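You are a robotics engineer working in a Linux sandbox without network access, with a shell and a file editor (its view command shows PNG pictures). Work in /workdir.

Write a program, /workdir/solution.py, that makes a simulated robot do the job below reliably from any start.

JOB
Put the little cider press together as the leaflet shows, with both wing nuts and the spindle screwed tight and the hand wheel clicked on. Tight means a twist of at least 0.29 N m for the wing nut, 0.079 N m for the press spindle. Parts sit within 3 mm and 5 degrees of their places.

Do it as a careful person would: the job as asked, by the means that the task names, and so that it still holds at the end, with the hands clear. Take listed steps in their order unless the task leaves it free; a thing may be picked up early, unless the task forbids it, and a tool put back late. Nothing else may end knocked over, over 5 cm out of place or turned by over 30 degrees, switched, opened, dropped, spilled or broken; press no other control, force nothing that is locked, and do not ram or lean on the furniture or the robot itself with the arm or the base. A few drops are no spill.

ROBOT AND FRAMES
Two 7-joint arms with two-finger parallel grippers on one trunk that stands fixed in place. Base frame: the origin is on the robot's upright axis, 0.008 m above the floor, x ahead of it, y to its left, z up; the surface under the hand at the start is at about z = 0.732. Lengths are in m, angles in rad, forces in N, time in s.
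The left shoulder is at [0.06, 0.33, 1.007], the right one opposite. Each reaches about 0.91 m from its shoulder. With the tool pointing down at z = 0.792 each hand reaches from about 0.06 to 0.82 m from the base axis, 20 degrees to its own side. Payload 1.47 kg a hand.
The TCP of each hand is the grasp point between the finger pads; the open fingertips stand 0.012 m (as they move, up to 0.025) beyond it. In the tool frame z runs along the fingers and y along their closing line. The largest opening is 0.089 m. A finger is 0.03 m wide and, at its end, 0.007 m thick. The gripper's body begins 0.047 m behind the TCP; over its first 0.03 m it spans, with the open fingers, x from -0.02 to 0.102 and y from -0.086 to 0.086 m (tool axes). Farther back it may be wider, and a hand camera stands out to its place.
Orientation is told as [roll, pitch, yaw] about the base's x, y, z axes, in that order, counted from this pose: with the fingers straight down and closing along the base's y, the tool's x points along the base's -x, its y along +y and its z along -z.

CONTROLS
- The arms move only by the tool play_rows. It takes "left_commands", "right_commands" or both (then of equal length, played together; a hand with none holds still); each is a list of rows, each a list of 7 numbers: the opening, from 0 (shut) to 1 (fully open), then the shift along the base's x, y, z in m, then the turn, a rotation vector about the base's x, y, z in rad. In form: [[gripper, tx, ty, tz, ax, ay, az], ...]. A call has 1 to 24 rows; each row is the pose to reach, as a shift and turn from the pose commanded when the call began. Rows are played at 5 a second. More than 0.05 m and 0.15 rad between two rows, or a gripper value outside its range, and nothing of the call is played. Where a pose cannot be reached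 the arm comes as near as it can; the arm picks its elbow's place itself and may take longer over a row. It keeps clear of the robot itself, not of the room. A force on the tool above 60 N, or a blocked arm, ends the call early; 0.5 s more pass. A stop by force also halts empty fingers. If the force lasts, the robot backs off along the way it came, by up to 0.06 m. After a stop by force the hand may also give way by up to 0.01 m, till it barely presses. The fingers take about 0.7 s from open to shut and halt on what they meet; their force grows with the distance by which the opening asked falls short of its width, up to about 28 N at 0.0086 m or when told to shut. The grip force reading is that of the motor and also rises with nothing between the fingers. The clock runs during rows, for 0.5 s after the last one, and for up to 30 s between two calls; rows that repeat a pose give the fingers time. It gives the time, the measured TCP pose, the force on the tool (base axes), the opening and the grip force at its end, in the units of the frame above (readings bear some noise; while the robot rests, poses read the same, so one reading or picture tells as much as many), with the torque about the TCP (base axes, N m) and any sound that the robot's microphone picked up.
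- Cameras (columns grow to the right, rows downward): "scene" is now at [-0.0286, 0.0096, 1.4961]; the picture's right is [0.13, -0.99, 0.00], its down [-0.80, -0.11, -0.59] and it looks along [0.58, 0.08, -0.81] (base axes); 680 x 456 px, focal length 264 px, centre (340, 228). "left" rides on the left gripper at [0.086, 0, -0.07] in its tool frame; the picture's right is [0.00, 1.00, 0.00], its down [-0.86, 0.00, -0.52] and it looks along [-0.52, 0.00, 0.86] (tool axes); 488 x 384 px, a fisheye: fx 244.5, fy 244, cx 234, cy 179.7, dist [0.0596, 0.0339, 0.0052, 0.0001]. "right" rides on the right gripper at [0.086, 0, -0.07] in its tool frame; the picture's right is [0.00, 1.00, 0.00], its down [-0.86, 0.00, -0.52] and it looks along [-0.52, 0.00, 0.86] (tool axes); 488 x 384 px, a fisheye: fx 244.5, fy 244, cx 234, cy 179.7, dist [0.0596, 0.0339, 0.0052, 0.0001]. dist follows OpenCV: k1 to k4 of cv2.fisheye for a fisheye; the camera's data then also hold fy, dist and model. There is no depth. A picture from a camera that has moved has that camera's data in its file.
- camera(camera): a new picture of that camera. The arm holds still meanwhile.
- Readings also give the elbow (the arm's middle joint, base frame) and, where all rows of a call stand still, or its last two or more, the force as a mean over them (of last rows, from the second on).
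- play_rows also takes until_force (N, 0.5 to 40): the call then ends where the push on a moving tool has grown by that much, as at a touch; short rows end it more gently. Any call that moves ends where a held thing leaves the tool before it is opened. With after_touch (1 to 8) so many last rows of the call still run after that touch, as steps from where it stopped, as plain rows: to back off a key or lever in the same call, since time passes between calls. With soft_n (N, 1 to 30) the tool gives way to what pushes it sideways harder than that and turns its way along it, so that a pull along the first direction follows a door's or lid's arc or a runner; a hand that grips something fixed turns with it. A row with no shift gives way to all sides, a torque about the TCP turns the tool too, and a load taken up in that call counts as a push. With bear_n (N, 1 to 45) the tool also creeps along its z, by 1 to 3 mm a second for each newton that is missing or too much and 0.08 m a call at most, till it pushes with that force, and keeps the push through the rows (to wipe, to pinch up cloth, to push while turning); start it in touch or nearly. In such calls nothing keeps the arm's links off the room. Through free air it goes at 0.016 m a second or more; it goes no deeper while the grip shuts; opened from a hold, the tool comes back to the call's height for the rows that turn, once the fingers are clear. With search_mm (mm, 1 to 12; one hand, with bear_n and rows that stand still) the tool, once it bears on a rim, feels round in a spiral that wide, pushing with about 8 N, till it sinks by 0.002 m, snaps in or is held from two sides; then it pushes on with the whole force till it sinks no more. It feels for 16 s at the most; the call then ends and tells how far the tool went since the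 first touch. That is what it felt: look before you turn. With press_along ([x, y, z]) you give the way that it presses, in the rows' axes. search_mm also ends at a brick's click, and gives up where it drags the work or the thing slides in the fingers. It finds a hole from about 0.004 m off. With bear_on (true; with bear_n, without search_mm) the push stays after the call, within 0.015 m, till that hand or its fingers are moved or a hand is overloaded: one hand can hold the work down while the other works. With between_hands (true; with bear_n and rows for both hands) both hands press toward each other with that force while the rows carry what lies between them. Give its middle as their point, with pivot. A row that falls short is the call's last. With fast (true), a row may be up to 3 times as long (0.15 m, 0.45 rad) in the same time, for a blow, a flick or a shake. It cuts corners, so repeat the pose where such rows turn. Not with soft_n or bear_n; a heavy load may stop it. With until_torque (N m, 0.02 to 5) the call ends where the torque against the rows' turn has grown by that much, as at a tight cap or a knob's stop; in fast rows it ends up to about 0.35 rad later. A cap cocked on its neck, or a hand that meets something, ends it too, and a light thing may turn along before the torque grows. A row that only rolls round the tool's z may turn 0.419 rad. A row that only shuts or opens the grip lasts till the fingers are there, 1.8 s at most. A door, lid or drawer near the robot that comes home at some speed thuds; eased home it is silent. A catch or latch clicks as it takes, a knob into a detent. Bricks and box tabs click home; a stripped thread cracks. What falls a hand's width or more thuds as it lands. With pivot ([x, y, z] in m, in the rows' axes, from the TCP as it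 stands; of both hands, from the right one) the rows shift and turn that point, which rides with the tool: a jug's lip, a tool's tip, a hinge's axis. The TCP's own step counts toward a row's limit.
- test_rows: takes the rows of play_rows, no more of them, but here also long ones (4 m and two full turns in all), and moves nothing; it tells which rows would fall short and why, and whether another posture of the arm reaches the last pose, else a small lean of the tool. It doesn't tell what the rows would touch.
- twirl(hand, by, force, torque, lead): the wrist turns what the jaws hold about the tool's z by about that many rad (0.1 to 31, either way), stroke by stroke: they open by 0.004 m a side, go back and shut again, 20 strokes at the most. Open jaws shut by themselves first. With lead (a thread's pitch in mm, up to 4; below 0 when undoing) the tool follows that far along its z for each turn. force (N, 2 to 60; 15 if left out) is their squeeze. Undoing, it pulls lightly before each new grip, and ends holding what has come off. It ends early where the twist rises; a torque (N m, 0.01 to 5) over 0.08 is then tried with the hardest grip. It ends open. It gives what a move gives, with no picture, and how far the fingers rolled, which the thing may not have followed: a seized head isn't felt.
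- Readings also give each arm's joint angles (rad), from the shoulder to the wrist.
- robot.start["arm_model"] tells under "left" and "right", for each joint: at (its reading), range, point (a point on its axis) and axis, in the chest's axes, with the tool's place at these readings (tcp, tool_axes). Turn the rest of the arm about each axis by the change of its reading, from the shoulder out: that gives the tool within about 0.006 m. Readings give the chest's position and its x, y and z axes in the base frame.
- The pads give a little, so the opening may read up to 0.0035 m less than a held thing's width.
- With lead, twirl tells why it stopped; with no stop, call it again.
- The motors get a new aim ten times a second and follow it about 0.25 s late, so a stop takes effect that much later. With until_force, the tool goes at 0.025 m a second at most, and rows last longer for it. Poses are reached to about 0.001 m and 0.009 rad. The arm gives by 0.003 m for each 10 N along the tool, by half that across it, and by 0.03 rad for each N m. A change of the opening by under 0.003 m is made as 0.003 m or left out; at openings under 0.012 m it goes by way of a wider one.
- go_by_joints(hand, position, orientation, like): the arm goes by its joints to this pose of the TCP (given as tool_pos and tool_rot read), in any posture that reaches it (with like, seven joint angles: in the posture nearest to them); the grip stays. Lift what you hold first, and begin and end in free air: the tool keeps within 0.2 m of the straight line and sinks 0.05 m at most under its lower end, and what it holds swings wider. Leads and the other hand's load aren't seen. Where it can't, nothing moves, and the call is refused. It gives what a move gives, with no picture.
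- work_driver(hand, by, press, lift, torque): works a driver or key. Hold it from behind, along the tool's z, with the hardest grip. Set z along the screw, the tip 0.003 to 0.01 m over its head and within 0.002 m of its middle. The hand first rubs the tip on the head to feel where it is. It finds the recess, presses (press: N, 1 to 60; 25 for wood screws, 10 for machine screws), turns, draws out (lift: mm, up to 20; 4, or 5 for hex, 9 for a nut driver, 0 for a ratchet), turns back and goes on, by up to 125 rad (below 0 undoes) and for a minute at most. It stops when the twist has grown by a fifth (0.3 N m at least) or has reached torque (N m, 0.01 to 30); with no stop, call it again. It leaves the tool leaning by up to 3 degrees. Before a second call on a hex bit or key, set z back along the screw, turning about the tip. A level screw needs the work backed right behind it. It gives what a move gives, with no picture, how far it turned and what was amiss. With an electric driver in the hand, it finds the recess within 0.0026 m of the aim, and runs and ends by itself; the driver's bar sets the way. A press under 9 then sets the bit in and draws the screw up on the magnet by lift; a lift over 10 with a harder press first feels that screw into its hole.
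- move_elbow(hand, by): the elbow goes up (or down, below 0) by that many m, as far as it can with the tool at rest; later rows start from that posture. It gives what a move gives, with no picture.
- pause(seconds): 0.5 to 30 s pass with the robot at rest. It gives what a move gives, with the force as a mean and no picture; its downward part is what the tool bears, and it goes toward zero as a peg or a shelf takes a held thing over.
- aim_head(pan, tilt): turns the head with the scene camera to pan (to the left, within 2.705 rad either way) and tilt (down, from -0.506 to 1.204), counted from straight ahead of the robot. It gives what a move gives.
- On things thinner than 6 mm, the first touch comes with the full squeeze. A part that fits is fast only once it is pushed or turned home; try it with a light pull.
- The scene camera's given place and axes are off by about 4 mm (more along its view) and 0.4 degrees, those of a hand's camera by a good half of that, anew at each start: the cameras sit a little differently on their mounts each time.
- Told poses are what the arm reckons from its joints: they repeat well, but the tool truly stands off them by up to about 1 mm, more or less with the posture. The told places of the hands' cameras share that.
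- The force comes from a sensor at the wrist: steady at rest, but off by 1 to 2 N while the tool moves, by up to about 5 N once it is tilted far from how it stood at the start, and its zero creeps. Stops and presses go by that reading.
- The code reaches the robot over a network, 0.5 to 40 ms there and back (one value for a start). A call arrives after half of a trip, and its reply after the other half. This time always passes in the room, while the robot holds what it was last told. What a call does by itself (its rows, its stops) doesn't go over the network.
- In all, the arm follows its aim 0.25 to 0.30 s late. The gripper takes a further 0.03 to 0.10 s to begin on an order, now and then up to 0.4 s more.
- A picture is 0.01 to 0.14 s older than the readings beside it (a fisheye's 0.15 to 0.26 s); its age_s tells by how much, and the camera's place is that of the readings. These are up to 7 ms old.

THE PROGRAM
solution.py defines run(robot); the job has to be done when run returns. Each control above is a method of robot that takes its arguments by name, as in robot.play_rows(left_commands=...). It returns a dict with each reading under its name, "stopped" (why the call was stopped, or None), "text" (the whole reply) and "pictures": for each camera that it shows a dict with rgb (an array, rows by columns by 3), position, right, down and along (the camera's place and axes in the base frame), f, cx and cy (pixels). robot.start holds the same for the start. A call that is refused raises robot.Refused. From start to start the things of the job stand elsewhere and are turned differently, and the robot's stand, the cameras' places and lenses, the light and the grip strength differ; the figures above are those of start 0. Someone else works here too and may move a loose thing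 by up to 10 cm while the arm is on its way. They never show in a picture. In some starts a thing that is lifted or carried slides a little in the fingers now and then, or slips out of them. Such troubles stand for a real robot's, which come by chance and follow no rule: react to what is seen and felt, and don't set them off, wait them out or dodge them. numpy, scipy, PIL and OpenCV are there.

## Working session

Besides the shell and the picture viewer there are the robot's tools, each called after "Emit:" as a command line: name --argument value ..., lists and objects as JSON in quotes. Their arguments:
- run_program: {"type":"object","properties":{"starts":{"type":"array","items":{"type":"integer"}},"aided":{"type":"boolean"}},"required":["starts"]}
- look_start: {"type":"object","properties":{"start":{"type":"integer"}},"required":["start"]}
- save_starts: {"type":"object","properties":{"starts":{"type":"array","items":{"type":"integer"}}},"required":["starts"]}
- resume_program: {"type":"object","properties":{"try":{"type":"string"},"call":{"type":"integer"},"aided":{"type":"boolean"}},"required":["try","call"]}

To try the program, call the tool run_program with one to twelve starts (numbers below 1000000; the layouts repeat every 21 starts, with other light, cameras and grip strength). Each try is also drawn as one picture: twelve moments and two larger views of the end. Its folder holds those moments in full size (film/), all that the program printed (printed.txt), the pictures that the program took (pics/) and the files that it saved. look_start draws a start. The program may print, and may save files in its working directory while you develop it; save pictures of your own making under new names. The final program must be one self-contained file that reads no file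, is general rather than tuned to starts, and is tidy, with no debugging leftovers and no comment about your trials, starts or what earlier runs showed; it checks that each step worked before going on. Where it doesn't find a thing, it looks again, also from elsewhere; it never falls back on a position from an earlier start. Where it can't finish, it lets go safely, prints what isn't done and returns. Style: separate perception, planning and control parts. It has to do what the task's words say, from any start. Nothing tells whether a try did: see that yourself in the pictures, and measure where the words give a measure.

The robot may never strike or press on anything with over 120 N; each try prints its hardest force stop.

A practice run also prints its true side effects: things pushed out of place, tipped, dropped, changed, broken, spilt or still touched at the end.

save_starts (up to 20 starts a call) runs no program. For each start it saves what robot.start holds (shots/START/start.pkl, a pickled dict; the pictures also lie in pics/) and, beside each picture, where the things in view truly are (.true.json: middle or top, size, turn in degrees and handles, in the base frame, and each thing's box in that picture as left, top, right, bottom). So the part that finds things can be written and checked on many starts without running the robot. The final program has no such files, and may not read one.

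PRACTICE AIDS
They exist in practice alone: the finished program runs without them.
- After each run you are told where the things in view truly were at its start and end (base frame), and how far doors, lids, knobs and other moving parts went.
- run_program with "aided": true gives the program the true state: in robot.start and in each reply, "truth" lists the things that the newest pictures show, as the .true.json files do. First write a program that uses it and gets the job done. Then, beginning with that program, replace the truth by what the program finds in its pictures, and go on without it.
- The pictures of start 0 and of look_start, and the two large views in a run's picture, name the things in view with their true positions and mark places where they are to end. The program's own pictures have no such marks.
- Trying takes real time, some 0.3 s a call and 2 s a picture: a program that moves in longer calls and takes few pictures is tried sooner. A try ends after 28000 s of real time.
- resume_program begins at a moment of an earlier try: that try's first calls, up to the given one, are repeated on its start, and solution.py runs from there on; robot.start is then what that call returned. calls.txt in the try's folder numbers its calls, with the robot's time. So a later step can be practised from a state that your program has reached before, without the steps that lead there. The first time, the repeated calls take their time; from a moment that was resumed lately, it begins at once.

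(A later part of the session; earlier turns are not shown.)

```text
   #924 shut 54.8 F [0.1 1.5 0. ] tilt 13
   fit_held  v0927r sup 0.47 n 224 at [-8.5 -0.1 26.2] d [-1.   0.2  0.8] [ 0.  -1.6 -0. ]
   fit_press  v0927r sup 0.50 n 1032 at [449.6  79.  742. ] d [ 0.3 -0.8  0.3] [0.  0.  0.5]
   #931 lower 5N left -0.5 dxy [0.  0.8] F [0.4 1.3 0.2]
   fit_press  v0936r v0938r sup 0.50 n 2355 at [449.7  79.5 741.7] d [0.1 0.4 0.1] [ 0.   0.  -0.2]
   fit_seated  v0936r v0938r sup 0.53 n 437 at [450.   79.5 957.3] d [0.2 0.  0.6] [-0.2  0.5  0. ]
== #938 clicking the wheel on t=1909 real=2186
   #940 lower 3N left -0.8 dxy [-0.2 -0.2] F [0.  1.4 0.3]
   #944 r ! heard: snap
The cider press is put together.
FINAL [] 12 plate [-1.2 -0.5 40. ] 0 hoop [ -1.2   0.5 122. ] 0 ram [ 0.8  0.5 95. ] 0
............................................................................................................................................................................................................................................................................................................................................................................................................................................................................................................................................................................................................................................................................................................................................................................................................................................................................................................................................................................................................................................................................................................................................................................................................................................................................................................................................................................................................................................................................................................................................................

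start 38: the program ran to its end; ended at 2089 s after 1079 calls; force stops 0; side effects: none; picture: runs/032_start38/film.png
truly, at the start (base frame, m): press pan middle [0.626, 0.012, 0.853], turned -90.0 degrees; oak stave middle [0.709, 0.439, 0.807], turned -93.0 degrees; oak stave middle [0.765, 0.435, 0.807], turned -93.0 degrees; oak stave middle [0.707, 0.397, 0.807], turned -93.0 degrees; oak stave middle [0.763, 0.393, 0.807], turned -93.0 degrees; oak stave middle [0.704, 0.355, 0.807], turned -93.0 degrees; oak stave middle [0.76, 0.351, 0.807], turned -93.0 degrees; oak stave middle [0.702, 0.313, 0.807], turned -93.0 degrees; oak stave middle [0.758, 0.31, 0.807], turned -93.0 degrees; oak stave middle [0.699, 0.271, 0.807], turned -93.0 degrees; oak stave middle [0.755, 0.268, 0.807], turned -93.0 degrees; oak stave middle [0.697, 0.229, 0.807], turned -93.0 degrees; oak stave middle [0.753, 0.226, 0.807], turned -93.0 degrees; drain plate middle [0.508, 0.428, 0.757], turned 150.0 degrees; basket hoop middle [0.532, 0.246, 0.758], turned -93.0 degrees; press ram middle [0.616, -0.191, 0.806], turned 95.0 degrees
truly, at the end (base frame, m): press pan middle [0.512, 0.023, 0.853], turned -88.0 degrees; oak stave middle [0.569, 0.071, 0.827], turned -133.0 degrees; oak stave middle [0.588, 0.008, 0.827], turned 167.0 degrees; oak stave middle [0.475, 0.068, 0.827], turned 136.0 degrees; oak stave middle [0.46, 0.005, 0.827], turned -163.0 degrees; oak stave middle [0.508, -0.041, 0.827], turned -104.0 degrees; oak stave middle [0.459, 0.038, 0.827], turned 167.0 degrees; oak stave middle [0.505, 0.086, 0.827], turned -74.0 degrees; oak stave middle [0.478, -0.025, 0.827], turned -134.0 degrees; oak stave middle [0.539, 0.087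, 0.827], turned -103.0 degrees; oak stave middle [0.571, -0.022, 0.827], turned -44.0 degrees; oak stave middle [0.543, -0.04, 0.827], turned 106.0 degrees; oak stave middle [0.587, 0.042, 0.827], turned 17.0 degrees; basket hoop middle [0.523, 0.023, 0.87], turned 29.0 degrees; press ram middle [0.523, 0.022, 0.842], turned -173.0 degrees; press crossbar middle [0.523, 0.022, 0.936], turned -88.0 degrees
p 0.58 n 422 at [ 887.2 -420.2  749. ] d [-0.9 -0.4  2.8] [-0.4  1.6  0. ]
   fit_resting wheel v1055r sup 0.72 n 230 at [ 887.2 -420.1  749.4] d [-0.   0.1  0.4] [0.1 2.  0. ]
   #1057 lower 5N left -0.0 dxy [-0.3  0.3] F [-0.2  1.6 -0.7]
   #1058 shut 54.4 F [0.3 1.3 1.1] tilt 31
   fit_held  v1062r sup 0.67 n 205 at [-12.9  -0.   25.8] d [-1.4 -0.5  0.5] [ 0.  -2.5  0.2]
   fit_press  v1062r sup 0.47 n 766 at [523.6  23.2 747.2] d [-0.6 -0.5  0.6] [0.  0.  0.1]
   #1065 lower 5N left 1.8 dxy [-0.  -0.6] F [-0.2  1.1  0.1]
   fit_press  v1070r v1072r sup 0.52 n 2348 at [524.3  23.1 747.5] d [ 0.7 -0.1  0.9] [ 0.   0.  -0.1]
   fit_seated  v1070r v1072r sup 0.52 n 437 at [523.7  22.5 963.8] d [-0.6 -0.6  1.3] [-0.1 -0.5  0. ]
== #1072 clicking the wheel on t=2072 real=2423
   #1074 lower 3N left -0.4 dxy [ 0.7 -0.1] F [-0.1  1.  -0.4]
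   #1075 r ! heard: snap
The cider press is put together.
FINAL [] 12 hoop [  0.4  -0.5 123. ] 0 ram [ 1.4 -0.5 95. ] 0 crossbar [  1.4  -0.5 189. ] 0
............................................................................................................................................................................................................................................................................................................................................................................................................................................................................................................................................................................................................................................................................................................................................................................................................................................................................................................................................................................................................................................................................................................................................................................................................................................................................................................................................................................................................................................................................................................................................................

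start 39: the program ran to its end; ended at 1565 s after 768 calls; force stops 0; side effects: none; picture: runs/032_start39/film.png
truly, at the start (base frame, m): press pan middle [0.621, 0.151, 0.844], turned -81.0 degrees; oak stave middle [0.635, 0.586, 0.798], turned -77.0 degrees; oak stave middle [0.69, 0.599, 0.798], turned -77.0 degrees; oak stave middle [0.645, 0.545, 0.798], turned -77.0 degrees; oak stave middle [0.699, 0.558, 0.798], turned -77.0 degrees; oak stave middle [0.654, 0.504, 0.798], turned -77.0 degrees; oak stave middle [0.709, 0.517, 0.798], turned -77.0 degrees; oak stave middle [0.663, 0.463, 0.798], turned -77.0 degrees; oak stave middle [0.718, 0.476, 0.798], turned -77.0 degrees; oak stave middle [0.673, 0.422, 0.798], turned -77.0 degrees; oak stave middle [0.727, 0.435, 0.798], turned -77.0 degrees; oak stave middle [0.682, 0.381, 0.798], turned -77.0 degrees; oak stave middle [0.737, 0.394, 0.798], turned -77.0 degrees; drain plate middle [0.437, 0.594, 0.748], turned 107.0 degrees; basket hoop middle [0.527, 0.407, 0.748], turned -70.0 degrees; press ram middle [0.777, -0.037, 0.797], turned -71.0 degrees
truly, at the end (base frame, m): press pan middle [0.441, 0.086, 0.844], turned -80.0 degrees; oak stave middle [0.491, 0.141, 0.818], turned -125.0 degrees; oak stave middle [0.518, 0.082, 0.818], turned -4.0 degrees; oak stave middle [0.48, 0.028, 0.818], turned 115.0 degrees; oak stave middle [0.512, 0.116, 0.818], turned 26.0 degrees; oak stave middle [0.458, 0.154, 0.818], turned -95.0 degrees; oak stave middle [0.506, 0.05, 0.818], turned -35.0 degrees; oak stave middle [0.425, 0.148, 0.818], turned -65.0 degrees; oak stave middle [0.415, 0.034, 0.818], turned -125.0 degrees; oak stave middle [0.446, 0.022, 0.818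], turned -95.0 degrees; oak stave middle [0.387, 0.094, 0.818], turned -5.0 degrees; oak stave middle [0.399, 0.126, 0.818], turned 145.0 degrees; oak stave middle [0.393, 0.06, 0.818], turned -155.0 degrees; basket hoop middle [0.453, 0.088, 0.86], turned -90.0 degrees; press ram middle [0.453, 0.088, 0.833], turned 28.0 degrees; press crossbar middle [0.452, 0.088, 0.927], turned -81.0 degrees
] [-0.   0.9 -0. ]
== #746 mounting the nut t=1514 real=1451
Trouble: the nut cannot be taken.
   #749 elbow r -0.09
   #759 elbow r 0.02
   find_press  sup 0.59 n 3072 at [452.5  87.6 739.1] d [-0.2  0.1 -0.1] [ 0.  0. -0.]
   fit_resting board v0755r v0753r v0757r sup 0.64 n 687 at [ 725.1 -162.1  739.2] d [ 1.2 -1.   0.7] [ 0.   0.  -0.2]
   fit_resting wheel v0753r v0755r sup 0.44 n 502 at [ 921.9 -285.6  737.1] d [-0.4 -1.   0.1] [1.1 1.1 0. ]
   fit_resting spindle v0755r v0757r v0753r sup 0.41 n 522 at [637.6 -79.8 752. ] d [ 1.8 -0.9  0.7] [-2.3 -2.5 -0.1]
   fit_resting nut v0753r v0755r v0751r sup 0.58 n 409 at [ 785.7 -206.4  752. ] d [-0.1 -0.6  1.3] [0.5 0.7 0.2]
== #766 mounting the nut t=1555 real=1478
Trouble: the nut cannot be taken.
Not done: mounting the nut; screwing the nut tight; mounting the spindle; screwing the spindle tight; mounting the wheel; clicking the wheel on.
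FINAL [] 12 hoop [  0.1   0.7 122. ] 0 ram [ 0.1  0.7 95. ] 0 crossbar [ -0.1  -0.3 189. ] 0
............................................................................................................................................................................................................................................................................................................................................................................................................................................................................................................................................................................................................................................................................................................................................................................................................................................................................................................................................................................................................................................................................................................................................................................................................................................................................................................................................................................................................................................................................................................................................................

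start 40: the program ran to its end; ended at 1915 s after 929 calls; force stops 2, the hardest at 69 N; side effects: none; picture: runs/032_start40/film.png
truly, at the start (base frame, m): press pan middle [0.611, 0.021, 0.845], turned -90.0 degrees; oak stave middle [0.712, 0.437, 0.799], turned -95.0 degrees; oak stave middle [0.768, 0.432, 0.799], turned -95.0 degrees; oak stave middle [0.709, 0.396, 0.799], turned -95.0 degrees; oak stave middle [0.764, 0.39, 0.799], turned -95.0 degrees; oak stave middle [0.705, 0.354, 0.799], turned -95.0 degrees; oak stave middle [0.76, 0.349, 0.799], turned -95.0 degrees; oak stave middle [0.701, 0.312, 0.799], turned -95.0 degrees; oak stave middle [0.756, 0.307, 0.799], turned -95.0 degrees; oak stave middle [0.697, 0.27, 0.799], turned -95.0 degrees; oak stave middle [0.753, 0.265, 0.799], turned -95.0 degrees; oak stave middle [0.693, 0.228, 0.799], turned -95.0 degrees; oak stave middle [0.749, 0.223, 0.799], turned -95.0 degrees; drain plate middle [0.463, 0.441, 0.749], turned -169.0 degrees; basket hoop middle [0.478, 0.25, 0.75], turned -86.0 degrees; press ram middle [0.604, -0.195, 0.798], turned -94.0 degrees
truly, at the end (base frame, m): press pan middle [0.565, 0.018, 0.845], turned -94.0 degrees; oak stave middle [0.626, 0.06, 0.819], turned -139.0 degrees; oak stave middle [0.638, -0.004, 0.819], turned 161.0 degrees; oak stave middle [0.533, 0.068, 0.819], turned 131.0 degrees; oak stave middle [0.512, 0.005, 0.819], turned -169.0 degrees; oak stave middle [0.589, -0.047, 0.819], turned 101.0 degrees; oak stave middle [0.641, 0.03, 0.819], turned -169.0 degrees; oak stave middle [0.555, -0.045, 0.819], turned -109.0 degrees; oak stave middle [0.514, 0.039, 0.819], turned -19.0 degrees; oak stave middle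 [0.564, 0.082, 0.819], turned -79.0 degrees; oak stave middle [0.527, -0.025, 0.819], turned -139.0 degrees; oak stave middle [0.598, 0.079, 0.819], turned -109.0 degrees; oak stave middle [0.62, -0.033, 0.819], turned -49.0 degrees; basket hoop middle [0.578, 0.018, 0.862], turned 121.0 degrees; press ram middle [0.578, 0.02, 0.834], turned -125.0 degrees; press crossbar middle [0.576, 0.019, 0.928], turned -94.0 degrees
sup 0.53 n 438 at [ 783.8 -403.7  739.4] d [-0.2 -1.1  0. ] [ 0.3 -1.4  0. ]
   #898 elbow r 0.03
   fit_resting wheel v0902r sup 0.65 n 241 at [ 784.4 -403.7  739.8] d [0.7 0.  0.4] [-0.3  1.8 -0. ]
   #905 lower 5N left -0.2 dxy [ 0.  -0.2] F [ 0.  -0.2  0.5]
   #906 shut 54.3 F [-0.1 -0.1  0.5] tilt 17
   fit_held  v0909r sup 0.60 n 224 at [-7.3 -0.1 25.5] d [-0.5  0.1  0.8] [ 0.  -0.9  0. ]
   fit_press  v0909r sup 0.56 n 967 at [576.1  17.7 738.2] d [-0.7 -1.1 -0.1] [0.  0.  0.4]
   #913 lower 5N left 0.9 dxy [0.2 0.7] F [0.1 1.  1.3]
   fit_press  v0918r v0920r sup 0.54 n 2366 at [576.4  18.7 738.8] d [0.2 1.  0.4] [ 0.   0.  -0.2]
   fit_seated  v0918r v0920r sup 0.61 n 436 at [575.9  18.2 955. ] d [-0.4 -0.5  1.3] [ 0.  -0.3  0. ]
== #920 clicking the wheel on t=1893 real=2175
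   #922 lower 3N left -0.2 dxy [ 0.1 -0.3] F [0.1 0.1 1.4]
   #925 r ! heard: snap
The cider press is put together.
FINAL [] 12 plate [-0.8  0.5 40. ] 0 hoop [ -0.9   1.5 123. ] 0 ram [-2.9  1.3 95. ] 0
............................................................................................................................................................................................................................................................................................................................................................................................................................................................................................................................................................................................................................................................................................................................................................................................................................................................................................................................................................................................................................................................................................................................................................................................................................................................................................................................................................................................................................................................................................................................................................

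start 41: the program ran to its end; ended at 1859 s after 885 calls; force stops 0; side effects: none; picture: runs/032_start41/film.png
truly, at the start (base frame, m): press pan middle [0.605, 0.03, 0.839], turned -92.0 degrees; oak stave middle [0.689, 0.452, 0.793], turned -91.0 degrees; oak stave middle [0.745, 0.451, 0.793], turned -91.0 degrees; oak stave middle [0.689, 0.41, 0.793], turned -91.0 degrees; oak stave middle [0.745, 0.409, 0.793], turned -91.0 degrees; oak stave middle [0.688, 0.368, 0.793], turned -91.0 degrees; oak stave middle [0.744, 0.367, 0.793], turned -91.0 degrees; oak stave middle [0.688, 0.326, 0.793], turned -91.0 degrees; oak stave middle [0.744, 0.325, 0.793], turned -91.0 degrees; oak stave middle [0.687, 0.284, 0.793], turned -91.0 degrees; oak stave middle [0.743, 0.283, 0.793], turned -91.0 degrees; oak stave middle [0.686, 0.242, 0.793], turned -91.0 degrees; oak stave middle [0.742, 0.241, 0.793], turned -91.0 degrees; drain plate middle [0.529, 0.518, 0.743], turned 40.0 degrees; basket hoop middle [0.524, 0.273, 0.743], turned -81.0 degrees; press ram middle [0.629, -0.184, 0.792], turned -76.0 degrees
truly, at the end (base frame, m): press pan middle [0.489, 0.016, 0.839], turned -94.0 degrees; oak stave middle [0.55, 0.057, 0.813], turned -140.0 degrees; oak stave middle [0.562, -0.007, 0.813], turned 160.0 degrees; oak stave middle [0.457, 0.065, 0.813], turned 131.0 degrees; oak stave middle [0.435, 0.003, 0.813], turned -170.0 degrees; oak stave middle [0.478, -0.047, 0.813], turned -109.0 degrees; oak stave middle [0.438, 0.037, 0.813], turned -20.0 degrees; oak stave middle [0.488, 0.079, 0.813], turned -79.0 degrees; oak stave middle [0.45, -0.028, 0.813], turned -139.0 degrees; oak stave middle [0.522, 0.077,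 0.813], turned -109.0 degrees; oak stave middle [0.544, -0.035, 0.813], turned -49.0 degrees; oak stave middle [0.513, -0.05, 0.813], turned 102.0 degrees; oak stave middle [0.565, 0.027, 0.813], turned 10.0 degrees; drain plate middle [0.501, 0.015, 0.773], turned 125.0 degrees; basket hoop middle [0.5, 0.015, 0.855], turned 34.0 degrees; press ram middle [0.499, 0.016, 0.828], turned 9.0 degrees
sup 0.55 n 436 at [ 879.6 -268.3  733.1] d [ 0.8 -0.6  0.5] [0.6 1.9 0. ]
   #854 elbow r -0.02
   fit_resting wheel v0858r sup 0.77 n 196 at [ 879.8 -268.4  734.7] d [ 0.2 -0.2  1.6] [-0.8  0.9 -0. ]
   #860 lower 5N left 0.7 dxy [ 0.8 -0.1] F [-0.3  1.   0.4]
   #861 shut 55.6 F [0.1 1.2 0.5] tilt 41
   fit_held  v0864r sup 0.68 n 180 at [-13.4   0.1  23.6] d [0.2 0.1 0.4] [-0.  -1.  -0.1]
   fit_press  v0864r sup 0.53 n 548 at [500.5  13.5 733. ] d [-0.3 -0.3  0.3] [ 0.  0. -0.]
   #868 lower 5N left 2.0 dxy [ 0.8 -0.1] F [-0.9 -0.7  0.8]
   fit_press  v0873r v0875r sup 0.57 n 2294 at [500.7  13.7 733. ] d [0.2 0.2 0.3] [ 0.   0.  -0.1]
   fit_seated  v0873r v0875r sup 0.57 n 437 at [500.9  13.4 948.2] d [ 0.2 -0.2  0.2] [-0.2  0.3  0. ]
== #875 clicking the wheel on t=1837 real=2144
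   #877 lower 3N left -1.0 dxy [0.2 0.1] F [0.  0.5 0.7]
   #881 r ! heard: snap
The cider press is put together.
FINAL [] 12 plate [ 0.2  0.5 40. ] 0 hoop [  0.2  -0.5 122. ] 0 ram [-0.7 -1.5 95. ] 0
............................................................................................................................................................................................................................................................................................................................................................................................................................................................................................................................................................................................................................................................................................................................................................................................................................................................................................................................................................................................................................................................................................................................................................................................................................................................................................................................................................................................................................................................................................................................................................

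start 42: the program ran to its end; ended at 1941 s after 949 calls; force stops 0; side effects: none; picture: runs/032_start42/film.png
truly, at the start (base frame, m): press pan middle [0.57, 0.1, 0.838], turned -85.0 degrees; oak stave middle [0.651, 0.557, 0.792], turned -95.0 degrees; oak stave middle [0.707, 0.552, 0.792], turned -95.0 degrees; oak stave middle [0.647, 0.515, 0.792], turned -95.0 degrees; oak stave middle [0.703, 0.51, 0.792], turned -95.0 degrees; oak stave middle [0.644, 0.473, 0.792], turned -95.0 degrees; oak stave middle [0.699, 0.468, 0.792], turned -95.0 degrees; oak stave middle [0.64, 0.432, 0.792], turned -95.0 degrees; oak stave middle [0.696, 0.426, 0.792], turned -95.0 degrees; oak stave middle [0.636, 0.39, 0.792], turned -95.0 degrees; oak stave middle [0.692, 0.385, 0.792], turned -95.0 degrees; oak stave middle [0.632, 0.348, 0.792], turned -95.0 degrees; oak stave middle [0.688, 0.343, 0.792], turned -95.0 degrees; drain plate middle [0.441, 0.566, 0.742], turned 25.0 degrees; basket hoop middle [0.328, 0.343, 0.742], turned 34.0 degrees; press ram middle [0.634, -0.101, 0.791], turned -87.0 degrees
truly, at the end (base frame, m): press pan middle [0.511, 0.064, 0.838], turned -86.0 degrees; oak stave middle [0.479, 0.014, 0.812], turned -131.0 degrees; oak stave middle [0.587, 0.053, 0.812], turned 169.0 degrees; oak stave middle [0.472, 0.107, 0.812], turned 139.0 degrees; oak stave middle [0.461, 0.043, 0.812], turned -161.0 degrees; oak stave middle [0.545, 0.003, 0.812], turned 109.0 degrees; oak stave middle [0.584, 0.087, 0.812], turned -160.0 degrees; oak stave middle [0.51, 0.0, 0.812], turned -100.0 degrees; oak stave middle [0.458, 0.078, 0.812], turned -11.0 degrees; oak stave middle [0.535, 0.13, 0.812], turned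 -101.0 degrees; oak stave middle [0.572, 0.022, 0.812], turned -40.0 degrees; oak stave middle [0.501, 0.127, 0.812], turned -71.0 degrees; oak stave middle [0.566, 0.115, 0.812], turned -131.0 degrees; basket hoop middle [0.521, 0.065, 0.854], turned 158.0 degrees; press ram middle [0.521, 0.066, 0.827], turned 8.0 degrees; press crossbar middle [0.523, 0.065, 0.921], turned 94.0 degrees
 0.47 n 438 at [ 712.8 -364.9  731.7] d [-1.4 -1.   0.1] [2.6 4.1 0. ]
   #924 elbow r -0.13
   fit_resting wheel v0928r sup 0.42 n 243 at [ 712.9 -365.   731.5] d [ 0.1 -0.1 -0.3] [ 0.7 -1.1 -0. ]
   #930 lower 5N left 0.6 dxy [-0.2 -0.4] F [ 0.6  0.7 -0.2]
   #931 shut 56.4 F [0.8 0.7 2.9] tilt 3
   fit_held  v0934r sup 0.42 n 235 at [-0.2  0.  25. ] d [-0.5 -0.7  0.3] [ 0.   1.1 -0. ]
   fit_press  v0934r sup 0.41 n 1175 at [523.5  64.3 729.6] d [-0.2 -0.8 -1.6] [ 0.   0.  -0.1]
   #936 lower 5N left 2.4 dxy [0.2 0. ] F [0.1 0.8 0.6]
   fit_press  v0941r v0943r sup 0.46 n 2330 at [523.3  65.  732.2] d [-0.2  0.7  1. ] [0. 0. 0.]
   fit_seated  v0941r v0943r sup 0.51 n 437 at [523.5  64.8 947.8] d [ 0.2 -0.2  0.6] [-0.4  0.2  0. ]
== #943 clicking the wheel on t=1927 real=2144
   #945 lower 3N left -0.9 dxy [ 0.3 -0.2] F [0.5 0.7 0.3]
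   #946 r ! heard: snap
The cider press is put together.
FINAL [] 12 hoop [ -0.3  -1.5 122. ] 0 ram [-1.3 -1.4 95. ] 0 crossbar [ -0.2   0.5 189. ] 0
............................................................................................................................................................................................................................................................................................................................................................................................................................................................................................................................................................................................................................................................................................................................................................................................................................................................................................................................................................................................................................................................................................................................................................................................................................................................................................................................................................................................................................................................................................................................................................

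start 43: the program ran to its end; ended at 1925 s after 933 calls; force stops 0; side effects: none; picture: runs/032_start43/film.png
truly, at the start (base frame, m): press pan middle [0.608, 0.007, 0.842], turned -87.0 degrees; oak stave middle [0.661, 0.412, 0.796], turned -82.0 degrees; oak stave middle [0.716, 0.42, 0.796], turned -82.0 degrees; oak stave middle [0.667, 0.371, 0.796], turned -82.0 degrees; oak stave middle [0.722, 0.379, 0.796], turned -82.0 degrees; oak stave middle [0.673, 0.329, 0.796], turned -82.0 degrees; oak stave middle [0.728, 0.337, 0.796], turned -82.0 degrees; oak stave middle [0.679, 0.288, 0.796], turned -82.0 degrees; oak stave middle [0.734, 0.296, 0.796], turned -82.0 degrees; oak stave middle [0.685, 0.246, 0.796], turned -82.0 degrees; oak stave middle [0.74, 0.254, 0.796], turned -82.0 degrees; oak stave middle [0.691, 0.204, 0.796], turned -82.0 degrees; oak stave middle [0.746, 0.212, 0.796], turned -82.0 degrees; drain plate middle [0.493, 0.432, 0.746], turned 124.0 degrees; basket hoop middle [0.541, 0.261, 0.746], turned -85.0 degrees; press ram middle [0.635, -0.191, 0.795], turned -93.0 degrees
truly, at the end (base frame, m): press pan middle [0.496, 0.016, 0.842], turned -91.0 degrees; oak stave middle [0.492, 0.08, 0.816], turned -76.0 degrees; oak stave middle [0.46, -0.03, 0.816], turned -136.0 degrees; oak stave middle [0.527, 0.079, 0.816], turned -106.0 degrees; oak stave middle [0.553, -0.032, 0.816], turned -46.0 degrees; oak stave middle [0.489, -0.047, 0.816], turned -106.0 degrees; oak stave middle [0.444, 0.034, 0.816], turned -15.0 degrees; oak stave middle [0.524, -0.048, 0.816], turned 104.0 degrees; oak stave middle [0.572, 0.031, 0.816], turned 15.0 degrees; oak stave middle [0.462, 0.063, 0.816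], turned 134.0 degrees; oak stave middle [0.444, 0.0, 0.816], turned -166.0 degrees; oak stave middle [0.556, 0.061, 0.816], turned -137.0 degrees; oak stave middle [0.571, -0.003, 0.816], turned 165.0 degrees; basket hoop middle [0.508, 0.017, 0.858], turned -117.0 degrees; press ram middle [0.508, 0.016, 0.831], turned -125.0 degrees; press crossbar middle [0.508, 0.016, 0.925], turned 89.0 degrees
 fit_closely wheel v0900r v0902r sup 0.74 n 436 at [ 635.  -347.4  746.3] d [-1.3 -0.5  0.7] [ 0.1  2.8 -0. ]
   fit_resting wheel v0906r sup 0.57 n 243 at [ 635.3 -347.4  746.2] d [ 0.4  0.  -0.1] [ 2.6 -0.5  0. ]
   #908 lower 5N left -0.3 dxy [-0.4  0. ] F [0.2 0.3 0. ]
   #909 shut 56.1 F [0.  0.5 0.9] tilt 1
   fit_held  v0912r sup 0.54 n 231 at [ 0.9  0.3 24.2] d [0.5 0.  0.8] [0.  2.3 0. ]
   fit_press  v0912r sup 0.58 n 1217 at [508.5  15.3 735.3] d [-0.1 -0.7  0. ] [0. 0. 0.]
   #916 lower 5N left 0.4 dxy [0.5 0.1] F [0.5 0.6 0.8]
   fit_press  v0921r v0923r sup 0.60 n 2256 at [508.9  15.8 736.1] d [0.3 0.5 0.8] [0.  0.  0.1]
   fit_seated  v0921r v0923r sup 0.62 n 439 at [509.   15.7 951.2] d [ 0.1 -0.1  0.1] [0.3 0.1 0. ]
== #923 clicking the wheel on t=1902 real=2261
   #925 lower 3N left -0.7 dxy [-0.4  0.2] F [0.2 0.5 1.3]
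   #929 r ! heard: snap
The cider press is put together.
FINAL [] 12 hoop [ -1.2   0.5 122. ] 0 ram [-0.2  0.5 95. ] 0 crossbar [ -0.2   0.5 189. ] 0
............................................................................................................................................................................................................................................................................................................................................................................................................................................................................................................................................................................................................................................................................................................................................................................................................................................................................................................................................................................................................................................................................................................................................................................................................................................................................................................................................................................................................................................................................................................................................................

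start 44: the program ran to its end; ended at 576 s after 297 calls; force stops 0; side effects: none; picture: runs/032_start44/film.png
truly, at the start (base frame, m): press pan middle [0.628, 0.007, 0.848], turned -83.0 degrees; oak stave middle [0.672, 0.403, 0.802], turned -85.0 degrees; oak stave middle [0.727, 0.407, 0.802], turned -85.0 degrees; oak stave middle [0.675, 0.361, 0.802], turned -85.0 degrees; oak stave middle [0.731, 0.365, 0.802], turned -85.0 degrees; oak stave middle [0.679, 0.319, 0.802], turned -85.0 degrees; oak stave middle [0.734, 0.324, 0.802], turned -85.0 degrees; oak stave middle [0.682, 0.277, 0.802], turned -85.0 degrees; oak stave middle [0.738, 0.282, 0.802], turned -85.0 degrees; oak stave middle [0.685, 0.235, 0.802], turned -85.0 degrees; oak stave middle [0.741, 0.24, 0.802], turned -85.0 degrees; oak stave middle [0.689, 0.193, 0.802], turned -85.0 degrees; oak stave middle [0.745, 0.198, 0.802], turned -85.0 degrees; drain plate middle [0.456, 0.429, 0.752], turned 179.0 degrees; basket hoop middle [0.502, 0.236, 0.752], turned 83.0 degrees; press ram middle [0.674, -0.19, 0.801], turned -177.0 degrees
truly, at the end (base frame, m): press pan middle [0.509, 0.02, 0.848], turned -79.0 degrees; oak stave middle [0.525, 0.088, 0.822], turned -94.0 degrees; oak stave middle [0.728, 0.407, 0.802], turned -85.0 degrees; oak stave middle [0.491, 0.081, 0.822], turned -63.0 degrees; oak stave middle [0.731, 0.365, 0.802], turned -85.0 degrees; oak stave middle [0.679, 0.319, 0.802], turned -85.0 degrees; oak stave middle [0.734, 0.324, 0.802], turned -85.0 degrees; oak stave middle [0.682, 0.277, 0.802], turned -85.0 degrees; oak stave middle [0.738, 0.282, 0.802], turned -85.0 degrees; oak stave middle [0.685, 0.235, 0.802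], turned -85.0 degrees; oak stave middle [0.741, 0.24, 0.802], turned -85.0 degrees; oak stave middle [0.689, 0.193, 0.802], turned -85.0 degrees; oak stave middle [0.745, 0.198, 0.802], turned -85.0 degrees; drain plate middle [0.521, 0.022, 0.782], turned -79.0 degrees; basket hoop middle [0.502, 0.236, 0.752], turned 83.0 degrees; press ram middle [0.674, -0.19, 0.801], turned -177.0 degrees
ound.
== #233 mounting the stave t=471 real=494
   #237 elbow l 0.15
   search stave sup 0.14 n 217 at [799.5 217.3 751.3] scores [0.62, 0.59, 0.48]
   #245 elbow r -0.02
   #253 elbow r 0.01
   #260 elbow l -0.02
   search stave sup 0.19 n 187 at [440.5 648.4 751.4] scores [0.76, 0.7, 0.66]
Trouble: the stave is not to be found.
== #264 mounting the stave t=522 real=530
   #268 elbow l 0.17
   search stave sup 0.15 n 214 at [799.5 217.  751.3] scores [0.6, 0.59, 0.57]
   #276 elbow r 0.01
   #284 elbow r 0.02
   #291 elbow l -0.03
   search stave sup 0.18 n 190 at [440.6 648.7 751.4] scores [0.76, 0.72, 0.61]
Trouble: the stave is not to be found.
Not done: mounting the stave; standing the staves upright; mounting the hoop; mounting the ram; mounting the beam; mounting the nut; screwing the nut tight; mounting the spindle; screwing the spindle tight; mounting the wheel; clicking the wheel on.
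FINAL [] 2 plate [ 0.3  0.7 40. ] 0 hoop [-213.4   22.8   10. ] 0 ram [237.6 110.4  59. ] 0
............................................................................................................................................................................................................................................................................................................................................................................................................................................................................................................................................................................................................................................................................................................................................................................................................................................................................................................................................................................................................................................................................................................................................................................................................................................................................................................................................................................................................................................................................................................................................................

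start 45: the program ran to its end; ended at 1879 s after 948 calls; force stops 0; side effects: none; picture: runs/032_start45/film.png
truly, at the start (base frame, m): press pan middle [0.631, -0.021, 0.851], turned -85.0 degrees; oak stave middle [0.661, 0.362, 0.805], turned -83.0 degrees; oak stave middle [0.716, 0.369, 0.805], turned -83.0 degrees; oak stave middle [0.666, 0.32, 0.805], turned -83.0 degrees; oak stave middle [0.721, 0.327, 0.805], turned -83.0 degrees; oak stave middle [0.671, 0.278, 0.805], turned -83.0 degrees; oak stave middle [0.727, 0.285, 0.805], turned -83.0 degrees; oak stave middle [0.676, 0.237, 0.805], turned -83.0 degrees; oak stave middle [0.732, 0.244, 0.805], turned -83.0 degrees; oak stave middle [0.682, 0.195, 0.805], turned -83.0 degrees; oak stave middle [0.737, 0.202, 0.805], turned -83.0 degrees; oak stave middle [0.687, 0.153, 0.805], turned -83.0 degrees; oak stave middle [0.743, 0.16, 0.805], turned -83.0 degrees; drain plate middle [0.502, 0.4, 0.755], turned 27.0 degrees; basket hoop middle [0.536, 0.203, 0.755], turned -90.0 degrees; press ram middle [0.728, -0.227, 0.804], turned -91.0 degrees
truly, at the end (base frame, m): press pan middle [0.501, -0.009, 0.851], turned -85.0 degrees; oak stave middle [0.49, 0.053, 0.825], turned -70.0 degrees; oak stave middle [0.47, -0.058, 0.825], turned -130.0 degrees; oak stave middle [0.524, 0.057, 0.825], turned -100.0 degrees; oak stave middle [0.563, -0.05, 0.825], turned -41.0 degrees; oak stave middle [0.501, -0.074, 0.825], turned -100.0 degrees; oak stave middle [0.447, 0.003, 0.825], turned 170.0 degrees; oak stave middle [0.535, -0.07, 0.825], turned 109.0 degrees; oak stave middle [0.575, 0.015, 0.825], turned 19.0 degrees; oak stave middle [0.462, 0.034, 0.825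], turned 140.0 degrees; oak stave middle [0.45, -0.03, 0.825], turned -160.0 degrees; oak stave middle [0.555, 0.042, 0.825], turned -130.0 degrees; oak stave middle [0.577, -0.02, 0.825], turned -10.0 degrees; drain plate middle [0.514, -0.009, 0.785], turned -103.0 degrees; basket hoop middle [0.513, -0.008, 0.867], turned 34.0 degrees; press ram middle [0.511, -0.007, 0.84], turned 94.0 degrees
7] [ 0.9 -1.6  0. ]
   #916 elbow r 0.04
   fit_resting wheel v0920r sup 0.72 n 198 at [ 913.  -313.9  747.5] d [0.3 1.1 1.4] [-0.5  1.4  0. ]
   #922 lower 5N left -0.1 dxy [-0.5 -0.5] F [0.6 0.  0.6]
   #923 shut 54.3 F [0.5 0.2 0.8] tilt 43
   fit_held  v0927r sup 0.66 n 176 at [-13.5   0.3  23.9] d [-0.6  1.2 -0.1] [-0.  -1.3 -0.4]
   fit_press  v0927r sup 0.58 n 474 at [513.   -8.  745.4] d [0.4 1.3 1.4] [ 0.  0. -0.]
   #930 lower 5N left 13.0 dxy [ 0.  -0.5] F [ 0.2 -0.2  0.8]
   #933 lower 5N left 2.3 dxy [0.4 0. ] F [0.4 0.  1.6]
   fit_press  v0938r v0940r sup 0.56 n 2240 at [512.2  -8.7 745.4] d [-0.8 -0.7  1.3] [0.  0.  0.1]
   fit_seated  v0938r v0940r sup 0.60 n 439 at [511.6  -9.2 960.2] d [-0.6 -0.5 -0.2] [-0.1 -0.2  0. ]
== #940 clicking the wheel on t=1860 real=2213
   #942 lower 3N left -0.8 dxy [0.3 0.1] F [ 0.3 -0.2  1.2]
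   #944 r ! heard: snap
The cider press is put together.
FINAL [] 12 plate [ 1.1  1.5 40. ] 0 hoop [  0.    0.5 122. ] 0 ram [-1.1 -1.4 95. ] 0
............................................................................................................................................................................................................................................................................................................................................................................................................................................................................................................................................................................................................................................................................................................................................................................................................................................................................................................................................................................................................................................................................................................................................................................................................................................................................................................................................................................................................................................................................................................................................................

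start 54: the program ran to its end; ended at 2048 s after 1034 calls; force stops 0; side effects: none; picture: runs/032_start54/film.png
truly, at the start (base frame, m): press pan middle [0.683, 0.095, 0.842], turned -83.0 degrees; oak stave middle [0.688, 0.487, 0.796], turned -81.0 degrees; oak stave middle [0.743, 0.495, 0.796], turned -81.0 degrees; oak stave middle [0.695, 0.445, 0.796], turned -81.0 degrees; oak stave middle [0.75, 0.454, 0.796], turned -81.0 degrees; oak stave middle [0.701, 0.404, 0.796], turned -81.0 degrees; oak stave middle [0.757, 0.413, 0.796], turned -81.0 degrees; oak stave middle [0.708, 0.362, 0.796], turned -81.0 degrees; oak stave middle [0.763, 0.371, 0.796], turned -81.0 degrees; oak stave middle [0.715, 0.321, 0.796], turned -81.0 degrees; oak stave middle [0.77, 0.33, 0.796], turned -81.0 degrees; oak stave middle [0.721, 0.279, 0.796], turned -81.0 degrees; oak stave middle [0.777, 0.288, 0.796], turned -81.0 degrees; drain plate middle [0.475, 0.541, 0.746], turned -10.0 degrees; basket hoop middle [0.557, 0.365, 0.747], turned -78.0 degrees; press ram middle [0.715, -0.108, 0.795], turned -76.0 degrees
truly, at the end (base frame, m): press pan middle [0.452, 0.06, 0.842], turned -85.0 degrees; oak stave middle [0.452, -0.003, 0.816], turned -100.0 degrees; oak stave middle [0.398, 0.073, 0.816], turned -10.0 degrees; oak stave middle [0.44, 0.124, 0.816], turned -70.0 degrees; oak stave middle [0.421, 0.011, 0.816], turned -130.0 degrees; oak stave middle [0.474, 0.127, 0.816], turned -100.0 degrees; oak stave middle [0.514, 0.019, 0.816], turned 141.0 degrees; oak stave middle [0.486, 0.0, 0.816], turned 111.0 degrees; oak stave middle [0.525, 0.084, 0.816], turned 19.0 degrees; oak stave middle [0.412, 0.103, 0.816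], turned 140.0 degrees; oak stave middle [0.401, 0.038, 0.816], turned -160.0 degrees; oak stave middle [0.505, 0.112, 0.816], turned -130.0 degrees; oak stave middle [0.528, 0.05, 0.816], turned 170.0 degrees; drain plate middle [0.463, 0.059, 0.776], turned 41.0 degrees; basket hoop middle [0.463, 0.061, 0.859], turned 20.0 degrees; press ram middle [0.463, 0.058, 0.831], turned 53.0 degrees
   #983 shut 55.7 F [1.6 0.7 1. ] tilt 31
   fit_held  v0987r sup 0.62 n 209 at [-13.3  -0.   25.3] d [-1.4 -0.3  0.3] [ 0.  -3.1  0.1]
   fit_press  v0987r sup 0.61 n 759 at [462.   60.3 736.7] d [-0.5  0.3  0.3] [0.  0.  0.3]
   #991 lower 5N left 10.9 dxy [-0.3 -0.6] F [ 0.6  1.2 -0.9]
   #995 lower 5N left 10.7 dxy [-0.8 -0.7] F [-0.1  0.5 -0.4]
   #999 lower 5N left 11.1 dxy [ 0.3 -1.1] F [ 0.2  0.8 -0.5]
   #1002 lower 5N left 0.5 dxy [-0.9  0. ] F [-0.5  1.   0. ]
   #1010 elbow r 0.84
   #1019 elbow r 0.32
   fit_press  v1013r v1021r sup 0.60 n 2317 at [461.6  60.3 736.1] d [-0.4 -0.  -0.4] [ 0.   0.  -0.1]
   fit_seated  v1013r v1021r sup 0.63 n 439 at [461.5  59.6 951.8] d [-0.1 -0.7  0.8] [-0.1 -0.3  0. ]
== #1021 clicking the wheel on t=2021 real=2482
   #1023 elbow r 0.04
   #1025 lower 3N left -1.2 dxy [0.4 0.2] F [0.5 0.8 0.9]
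   #1029 r ! heard: snap
The cider press is put together.
FINAL [] 12 plate [ 2.  -0.6 40. ] 0 hoop [ -0.   -0.5 123. ] 0 ram [ 3.  -0.7 95. ] 0
............................................................................................................................................................................................................................................................................................................................................................................................................................................................................................................................................................................................................................................................................................................................................................................................................................................................................................................................................................................................................................................................................................................................................................................................................................................................................................................................................................................................................................................................................................................................................................
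```

```bash
cd /workdir; cp -r src tmp/src_032; for r in runs/032_start*; do echo $r; grep -nE "Trouble| ! |search z|enclosed|eased" $r/printed.txt | grep -v snap | cut -c1-200 | head -9; done
```

```text
runs/032_start35
109:   #249 eased [ 0.8 -0.7  0.4]
160:   #358 eased [0.  1.1 0.7]
197:   #465 search z 888.0
207:   #494 search z 888.3
208:Trouble: the hoop does not go in.
224:   #542 enclosed
runs/032_start36
73:   #167 eased [-1.2 -0.4  0.5]
85:Trouble: the pan is not where it was.
117:   #257 eased [ 0.5 -0.9  1. ]
170:   #365 l ! heard: thud
171:   #365 l ! stopped in row 12 (left hand): the held thing left the tool; the commanded pose is now the measured one
172:Trouble: the stave has slipped out of the fingers.
180:Trouble: the stave is not to be found.
189:Trouble: the stave is not to be found.
198:Trouble: the stave is not to be found.
runs/032_start37
73:   #174 eased [ 1.1 -0.2  0.9]
195:   #459 enclosed
213:   #510 enclosed
270:   #778 r ! stopped in row 3 (right hand): the held thing left the tool; the commanded pose is now the measured one
runs/032_start38
35:   #96 l ! stopped in row 3 (left hand): the held thing left the tool; the commanded pose is now the measured one
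36:Trouble: the plate has slipped out of the fingers.
191:   #458 enclosed
193:   #466 enclosed
219:   #530 search z 955.9
220:   #531 eased [0.3 1.2 1.1]
301:   #1029 r ! heard: thud
302:   #1029 r ! stopped in row 5 (right hand): the held thing left the tool; the commanded pose is now the measured one
303:Trouble: the wheel has slipped out of the fingers.
runs/032_start39
97:Trouble: the stave does not sit in its place.
107:   #246 eased [-0.2 -1.3  0.5]
163:   #362 eased [ 0.5 -1.4  0.1]
216:   #485 enclosed
218:   #496 enclosed
255:Trouble: the nut cannot be taken.
264:Trouble: the nut cannot be taken.
273:Trouble: the nut cannot be taken.
283:Trouble: the nut cannot be taken.
runs/032_start40
18:   #27 l ! stopped in row 22 (left hand): the force on the tool passed its limit at 62 N (the readings are from after the stop); the commanded pose is now the measured one
90:   #214 enclosed
91:   #217 l ! stopped in row 7 (left hand): the force on the tool passed its limit at 69 N (the readings are from after the stop); the commanded pose is now the measured one
92:Trouble: the left arm was stopped: stopped in row 7 (left hand): the force on the tool passed its limit at 69 N (the readings are from after the stop); the commanded pose is now the measured one.
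161:   #360 eased [ 0.  -1.4  0.4]
199:   #446 enclosed
222:   #514 r ! stopped in row 4 (right hand): the held thing left the tool; the commanded pose is now the measured one
223:Trouble: the beam has slipped out of the fingers.
234:   #551 search z 946.2
runs/032_start41
32:Trouble: the fingers did not get hold of the plate.
54:   #139 eased [1.1 0.3 0.6]
75:   #184 eased [ 1.  -0.3  0.2]
90:   #228 enclosed
150:   #355 eased [-0.7  0.8  0.8]
188:   #448 enclosed
263:   #774 search z 953.9
runs/032_start42
87:   #200 eased [0.6 1.1 0.5]
118:   #267 eased [-0.4 -1.1  0.4]
176:   #399 enclosed
178:   #410 enclosed
194:   #454 enclosed
198:   #470 enclosed
201:   #483 enclosed
runs/032_start43
67:   #156 eased [1.  0.2 0.7]
78:   #179 eased [-1.1 -0.5  0.4]
150:   #341 enclosed
186:   #427 enclosed
188:   #438 enclosed
205:   #487 enclosed
210:   #506 enclosed
222:   #538 search z 938.6
runs/032_start44
65:   #144 l ! stopped in row 3 (left hand): the held thing left the tool; the commanded pose is now the measured one
66:Trouble: the stave has slipped out of the fingers.
71:Trouble: the stave is not to be found.
79:Trouble: the stave is not to be found.
87:Trouble: the stave is not to be found.
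95:Trouble: the stave is not to be found.
103:Trouble: the stave is not to be found.
runs/032_start45
184:   #424 enclosed
runs/032_start54
55:   #131 eased [-1.   0.1  0.7]
79:   #177 eased [-1.2 -0.7  0.7]
201:   #466 search z 891.4
211:   #496 search z 891.6
212:Trouble: the hoop does not go in.
227:   #541 enclosed
229:   #552 enclosed
258:   #625 search z 942.9
```

```bash
cd /workdir && sed -n 178,226p runs/032_start35/printed.txt | cut -c1-170 | grep -v "^   #4[6-9].* lower"; echo; sed -n 84,93p runs/032_start40/printed.txt | cut -c1-170; sed -n '25,28p;208,218p' runs/032_start40/calls.txt | cut -c1-260
```

```text
   #412 lower 5N left 4.4 dxy [ 0.9 -0.6] F [ 0.2 -0.9  0.6]
   fit_held  v0414l sup 0.57 n 157 at [ 0.3 69.2 29.4] d [ 0.6  0.2 -0.6] [-0.1 -0.4 -0.1]
   fit_press  v0414l sup 0.45 n 1235 at [507.1  14.8 732.2] d [ 0.4 -0.1 -0.4] [0.  0.  0.1]
   #418 lower 5N left 4.4 dxy [ 0.2 -0.1] F [ 0.5 -0.6  0.6]
   #421 lower 5N left 4.4 dxy [ 1.1 -0.3] F [ 0.2 -0.9  0.6]
   #425 lower 5N left 4.4 dxy [ 0.4 -0.3] F [ 0.4 -0.6  0.6]
   #428 lower 5N left 4.3 dxy [ 0.8 -0.8] F [ 0.  -0.7  0.3]
   #431 lower 5N left 4.4 dxy [ 1.  -0.4] F [ 0.  -0.9  0.3]
   #435 lower 5N left 4.4 dxy [ 0.8 -0.4] F [ 0.3 -0.7  0.7]
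   #439 lower 5N left 4.3 dxy [ 0.9 -0.6] F [ 0.3 -0.7  0.4]
   fit_held  v0441l sup 0.54 n 156 at [ 0.5 69.3 28.5] d [ 0.2  0.2 -0.9] [-0.1  0.  -0. ]
   fit_press  v0441l sup 0.42 n 1237 at [507.1  14.7 732.3] d [ 0.  -0.1 -0.3] [0. 0. 0.]
   #443 lower 5N left 4.9 dxy [ 1.4 -0.4] F [ 0.1 -0.8  0.6]
   #447 lower 5N left 5.1 dxy [ 0.8 -0. ] F [ 0.1 -0.8  0.6]
   #450 lower 5N left 4.9 dxy [ 0.8 -0.4] F [ 0.2 -0.8  0.5]
   #454 lower 5N left 4.9 dxy [ 0.5 -0.1] F [ 0.2 -1.1  0.3]
   #457 lower 5N left 5.2 dxy [ 0.6 -0.2] F [ 0.  -0.8  0.5]
   #465 search z 888.0
   fit_held  v0467l sup 0.53 n 156 at [-0.  69.5 27.8] d [-0.5  0.2 -0.7] [-0.1 -0.6  0. ]
   fit_press  v0467l sup 0.41 n 1149 at [507.2  14.9 732.1] d [ 0.1  0.2 -0.5] [ 0.  0. -0.]
   #494 search z 888.3
Trouble: the hoop does not go in.
   fit_held  v0501l sup 0.36 n 154 at [ 0.3 69.4 28.2] d [ 0.3 -0.1  0.4] [-0.1  0.2 -0. ]
   #502 lower 3N left 4.8 dxy [1.  0.1] F [ 0.1 -0.6 -0.5]
== #504 mounting the hoop t=966 real=1009
   fit_closely hoop v0507l v0509l sup 0.78 n 487 at [480.8 359.6 733.5] d [-0.3 -0.9 -3.6] [ 0. -0. -0.]
   fit_resting hoop v0513l sup 0.71 n 234 at [480.8 360.2 733.6] d [0.1 0.6 0.1] [0. 0. 0.]
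   #516 lower 5N left 0.2 dxy [ 0.5 -0.3] F [-0.1 -0.7 -0.3]
   #517 shut 13.6 F [ 0.2 -0.8 -0.2] tilt 1
   fit_held  v0521l sup 0.62 n 158 at [-1.1 69.5 30.7] d [-0.7  0.3 -1.8] [-0.1 -0.4  0. ]
   fit_press  v0521l sup 0.43 n 1224 at [507.   15.5 732.1] d [-0.3  0.6 -0.5] [ 0.   0.  -0.1]
   #525 lower 5N left 3.0 dxy [ 0.5 -0.4] F [ 0.1 -0.6  0. ]
   #530 elbow l 0.05
   fit_press  v0533l v0535l sup 0.49 n 2480 at [507.1  14.7 732. ] d [ 0.1 -0.8 -0.6] [0. 0. 0.]
   fit_seated  v0533l v0535l sup 0.81 n 466 at [507.5  14.5 846.4] d [ 0.4 -0.2  2.4] [-0.2 -0.4  0. ]
   leans 0:-1 11:1 5:-1 6:-0 1:0 10:1 4:-1 7:-0 2:-4 9:-2 3:0 8:-0 | true []
   #537 lower 3N left 0.1 dxy [-0.2  0. ] F [ 0.1 -0.7 -0.2]
   #542 enclosed
   fit_press  v0545l v0548l v0551l sup 0.48 n 4133 at [507.   14.4 734.1] d [-0.1 -0.3  1.5] [ 0.   0.  -0.1]
   leans 0:0 11:0 5:1 6:0 1:0 10:0 4:0 7:0 2:0 9:-2 3:0 8:0 | true []

   #199 elbow l 0.02
   fit_press  v0202l v0205l sup 0.55 n 1336 at [577.1  18.  737.6] d [ 0.   0.2 -0.7] [ 0.   0.  -0.1]
   fit_seated  v0202l v0205l sup 0.61 n 264 at [589.  -47.6 767.6] d [ 0.3 -0.6 -0.1] [-0.   0.1  0.2]
   leans 0:-0 11:-5 5:1 6:-0 | true []
   #207 elbow l -0.05
   #209 lower 3N left -0.4 dxy [-0.1 -0.1] F [ 0.1 -0.8  0. ]
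   #214 enclosed
   #217 l ! stopped in row 7 (left hand): the force on the tool passed its limit at 69 N (the readings are from after the stop); the commanded pose is now the measured on
Trouble: the left arm was stopped: stopped in row 7 (left hand): the force on the tool passed its limit at 69 N (the readings are from after the stop); the commanded pose
   find_press  sup 0.57 n 3026 at [576.7  18.1 737.8] d [-0.3  0.1  0.2] [0.  0.  0.4]
25 83.1 s play_rows
26 88.2 s play_rows
27 93.0 s play_rows
28 94.2 s play_rows
208 436.2 s play_rows
209 439.0 s play_rows
210 440.6 s play_rows
211 442.6 s play_rows
212 444.2 s play_rows
213 445.8 s play_rows
214 447.1 s play_rows
215 450.6 s play_rows
216 452.6 s play_rows
217 454.6 s play_rows
218 456.0 s play_rows
```

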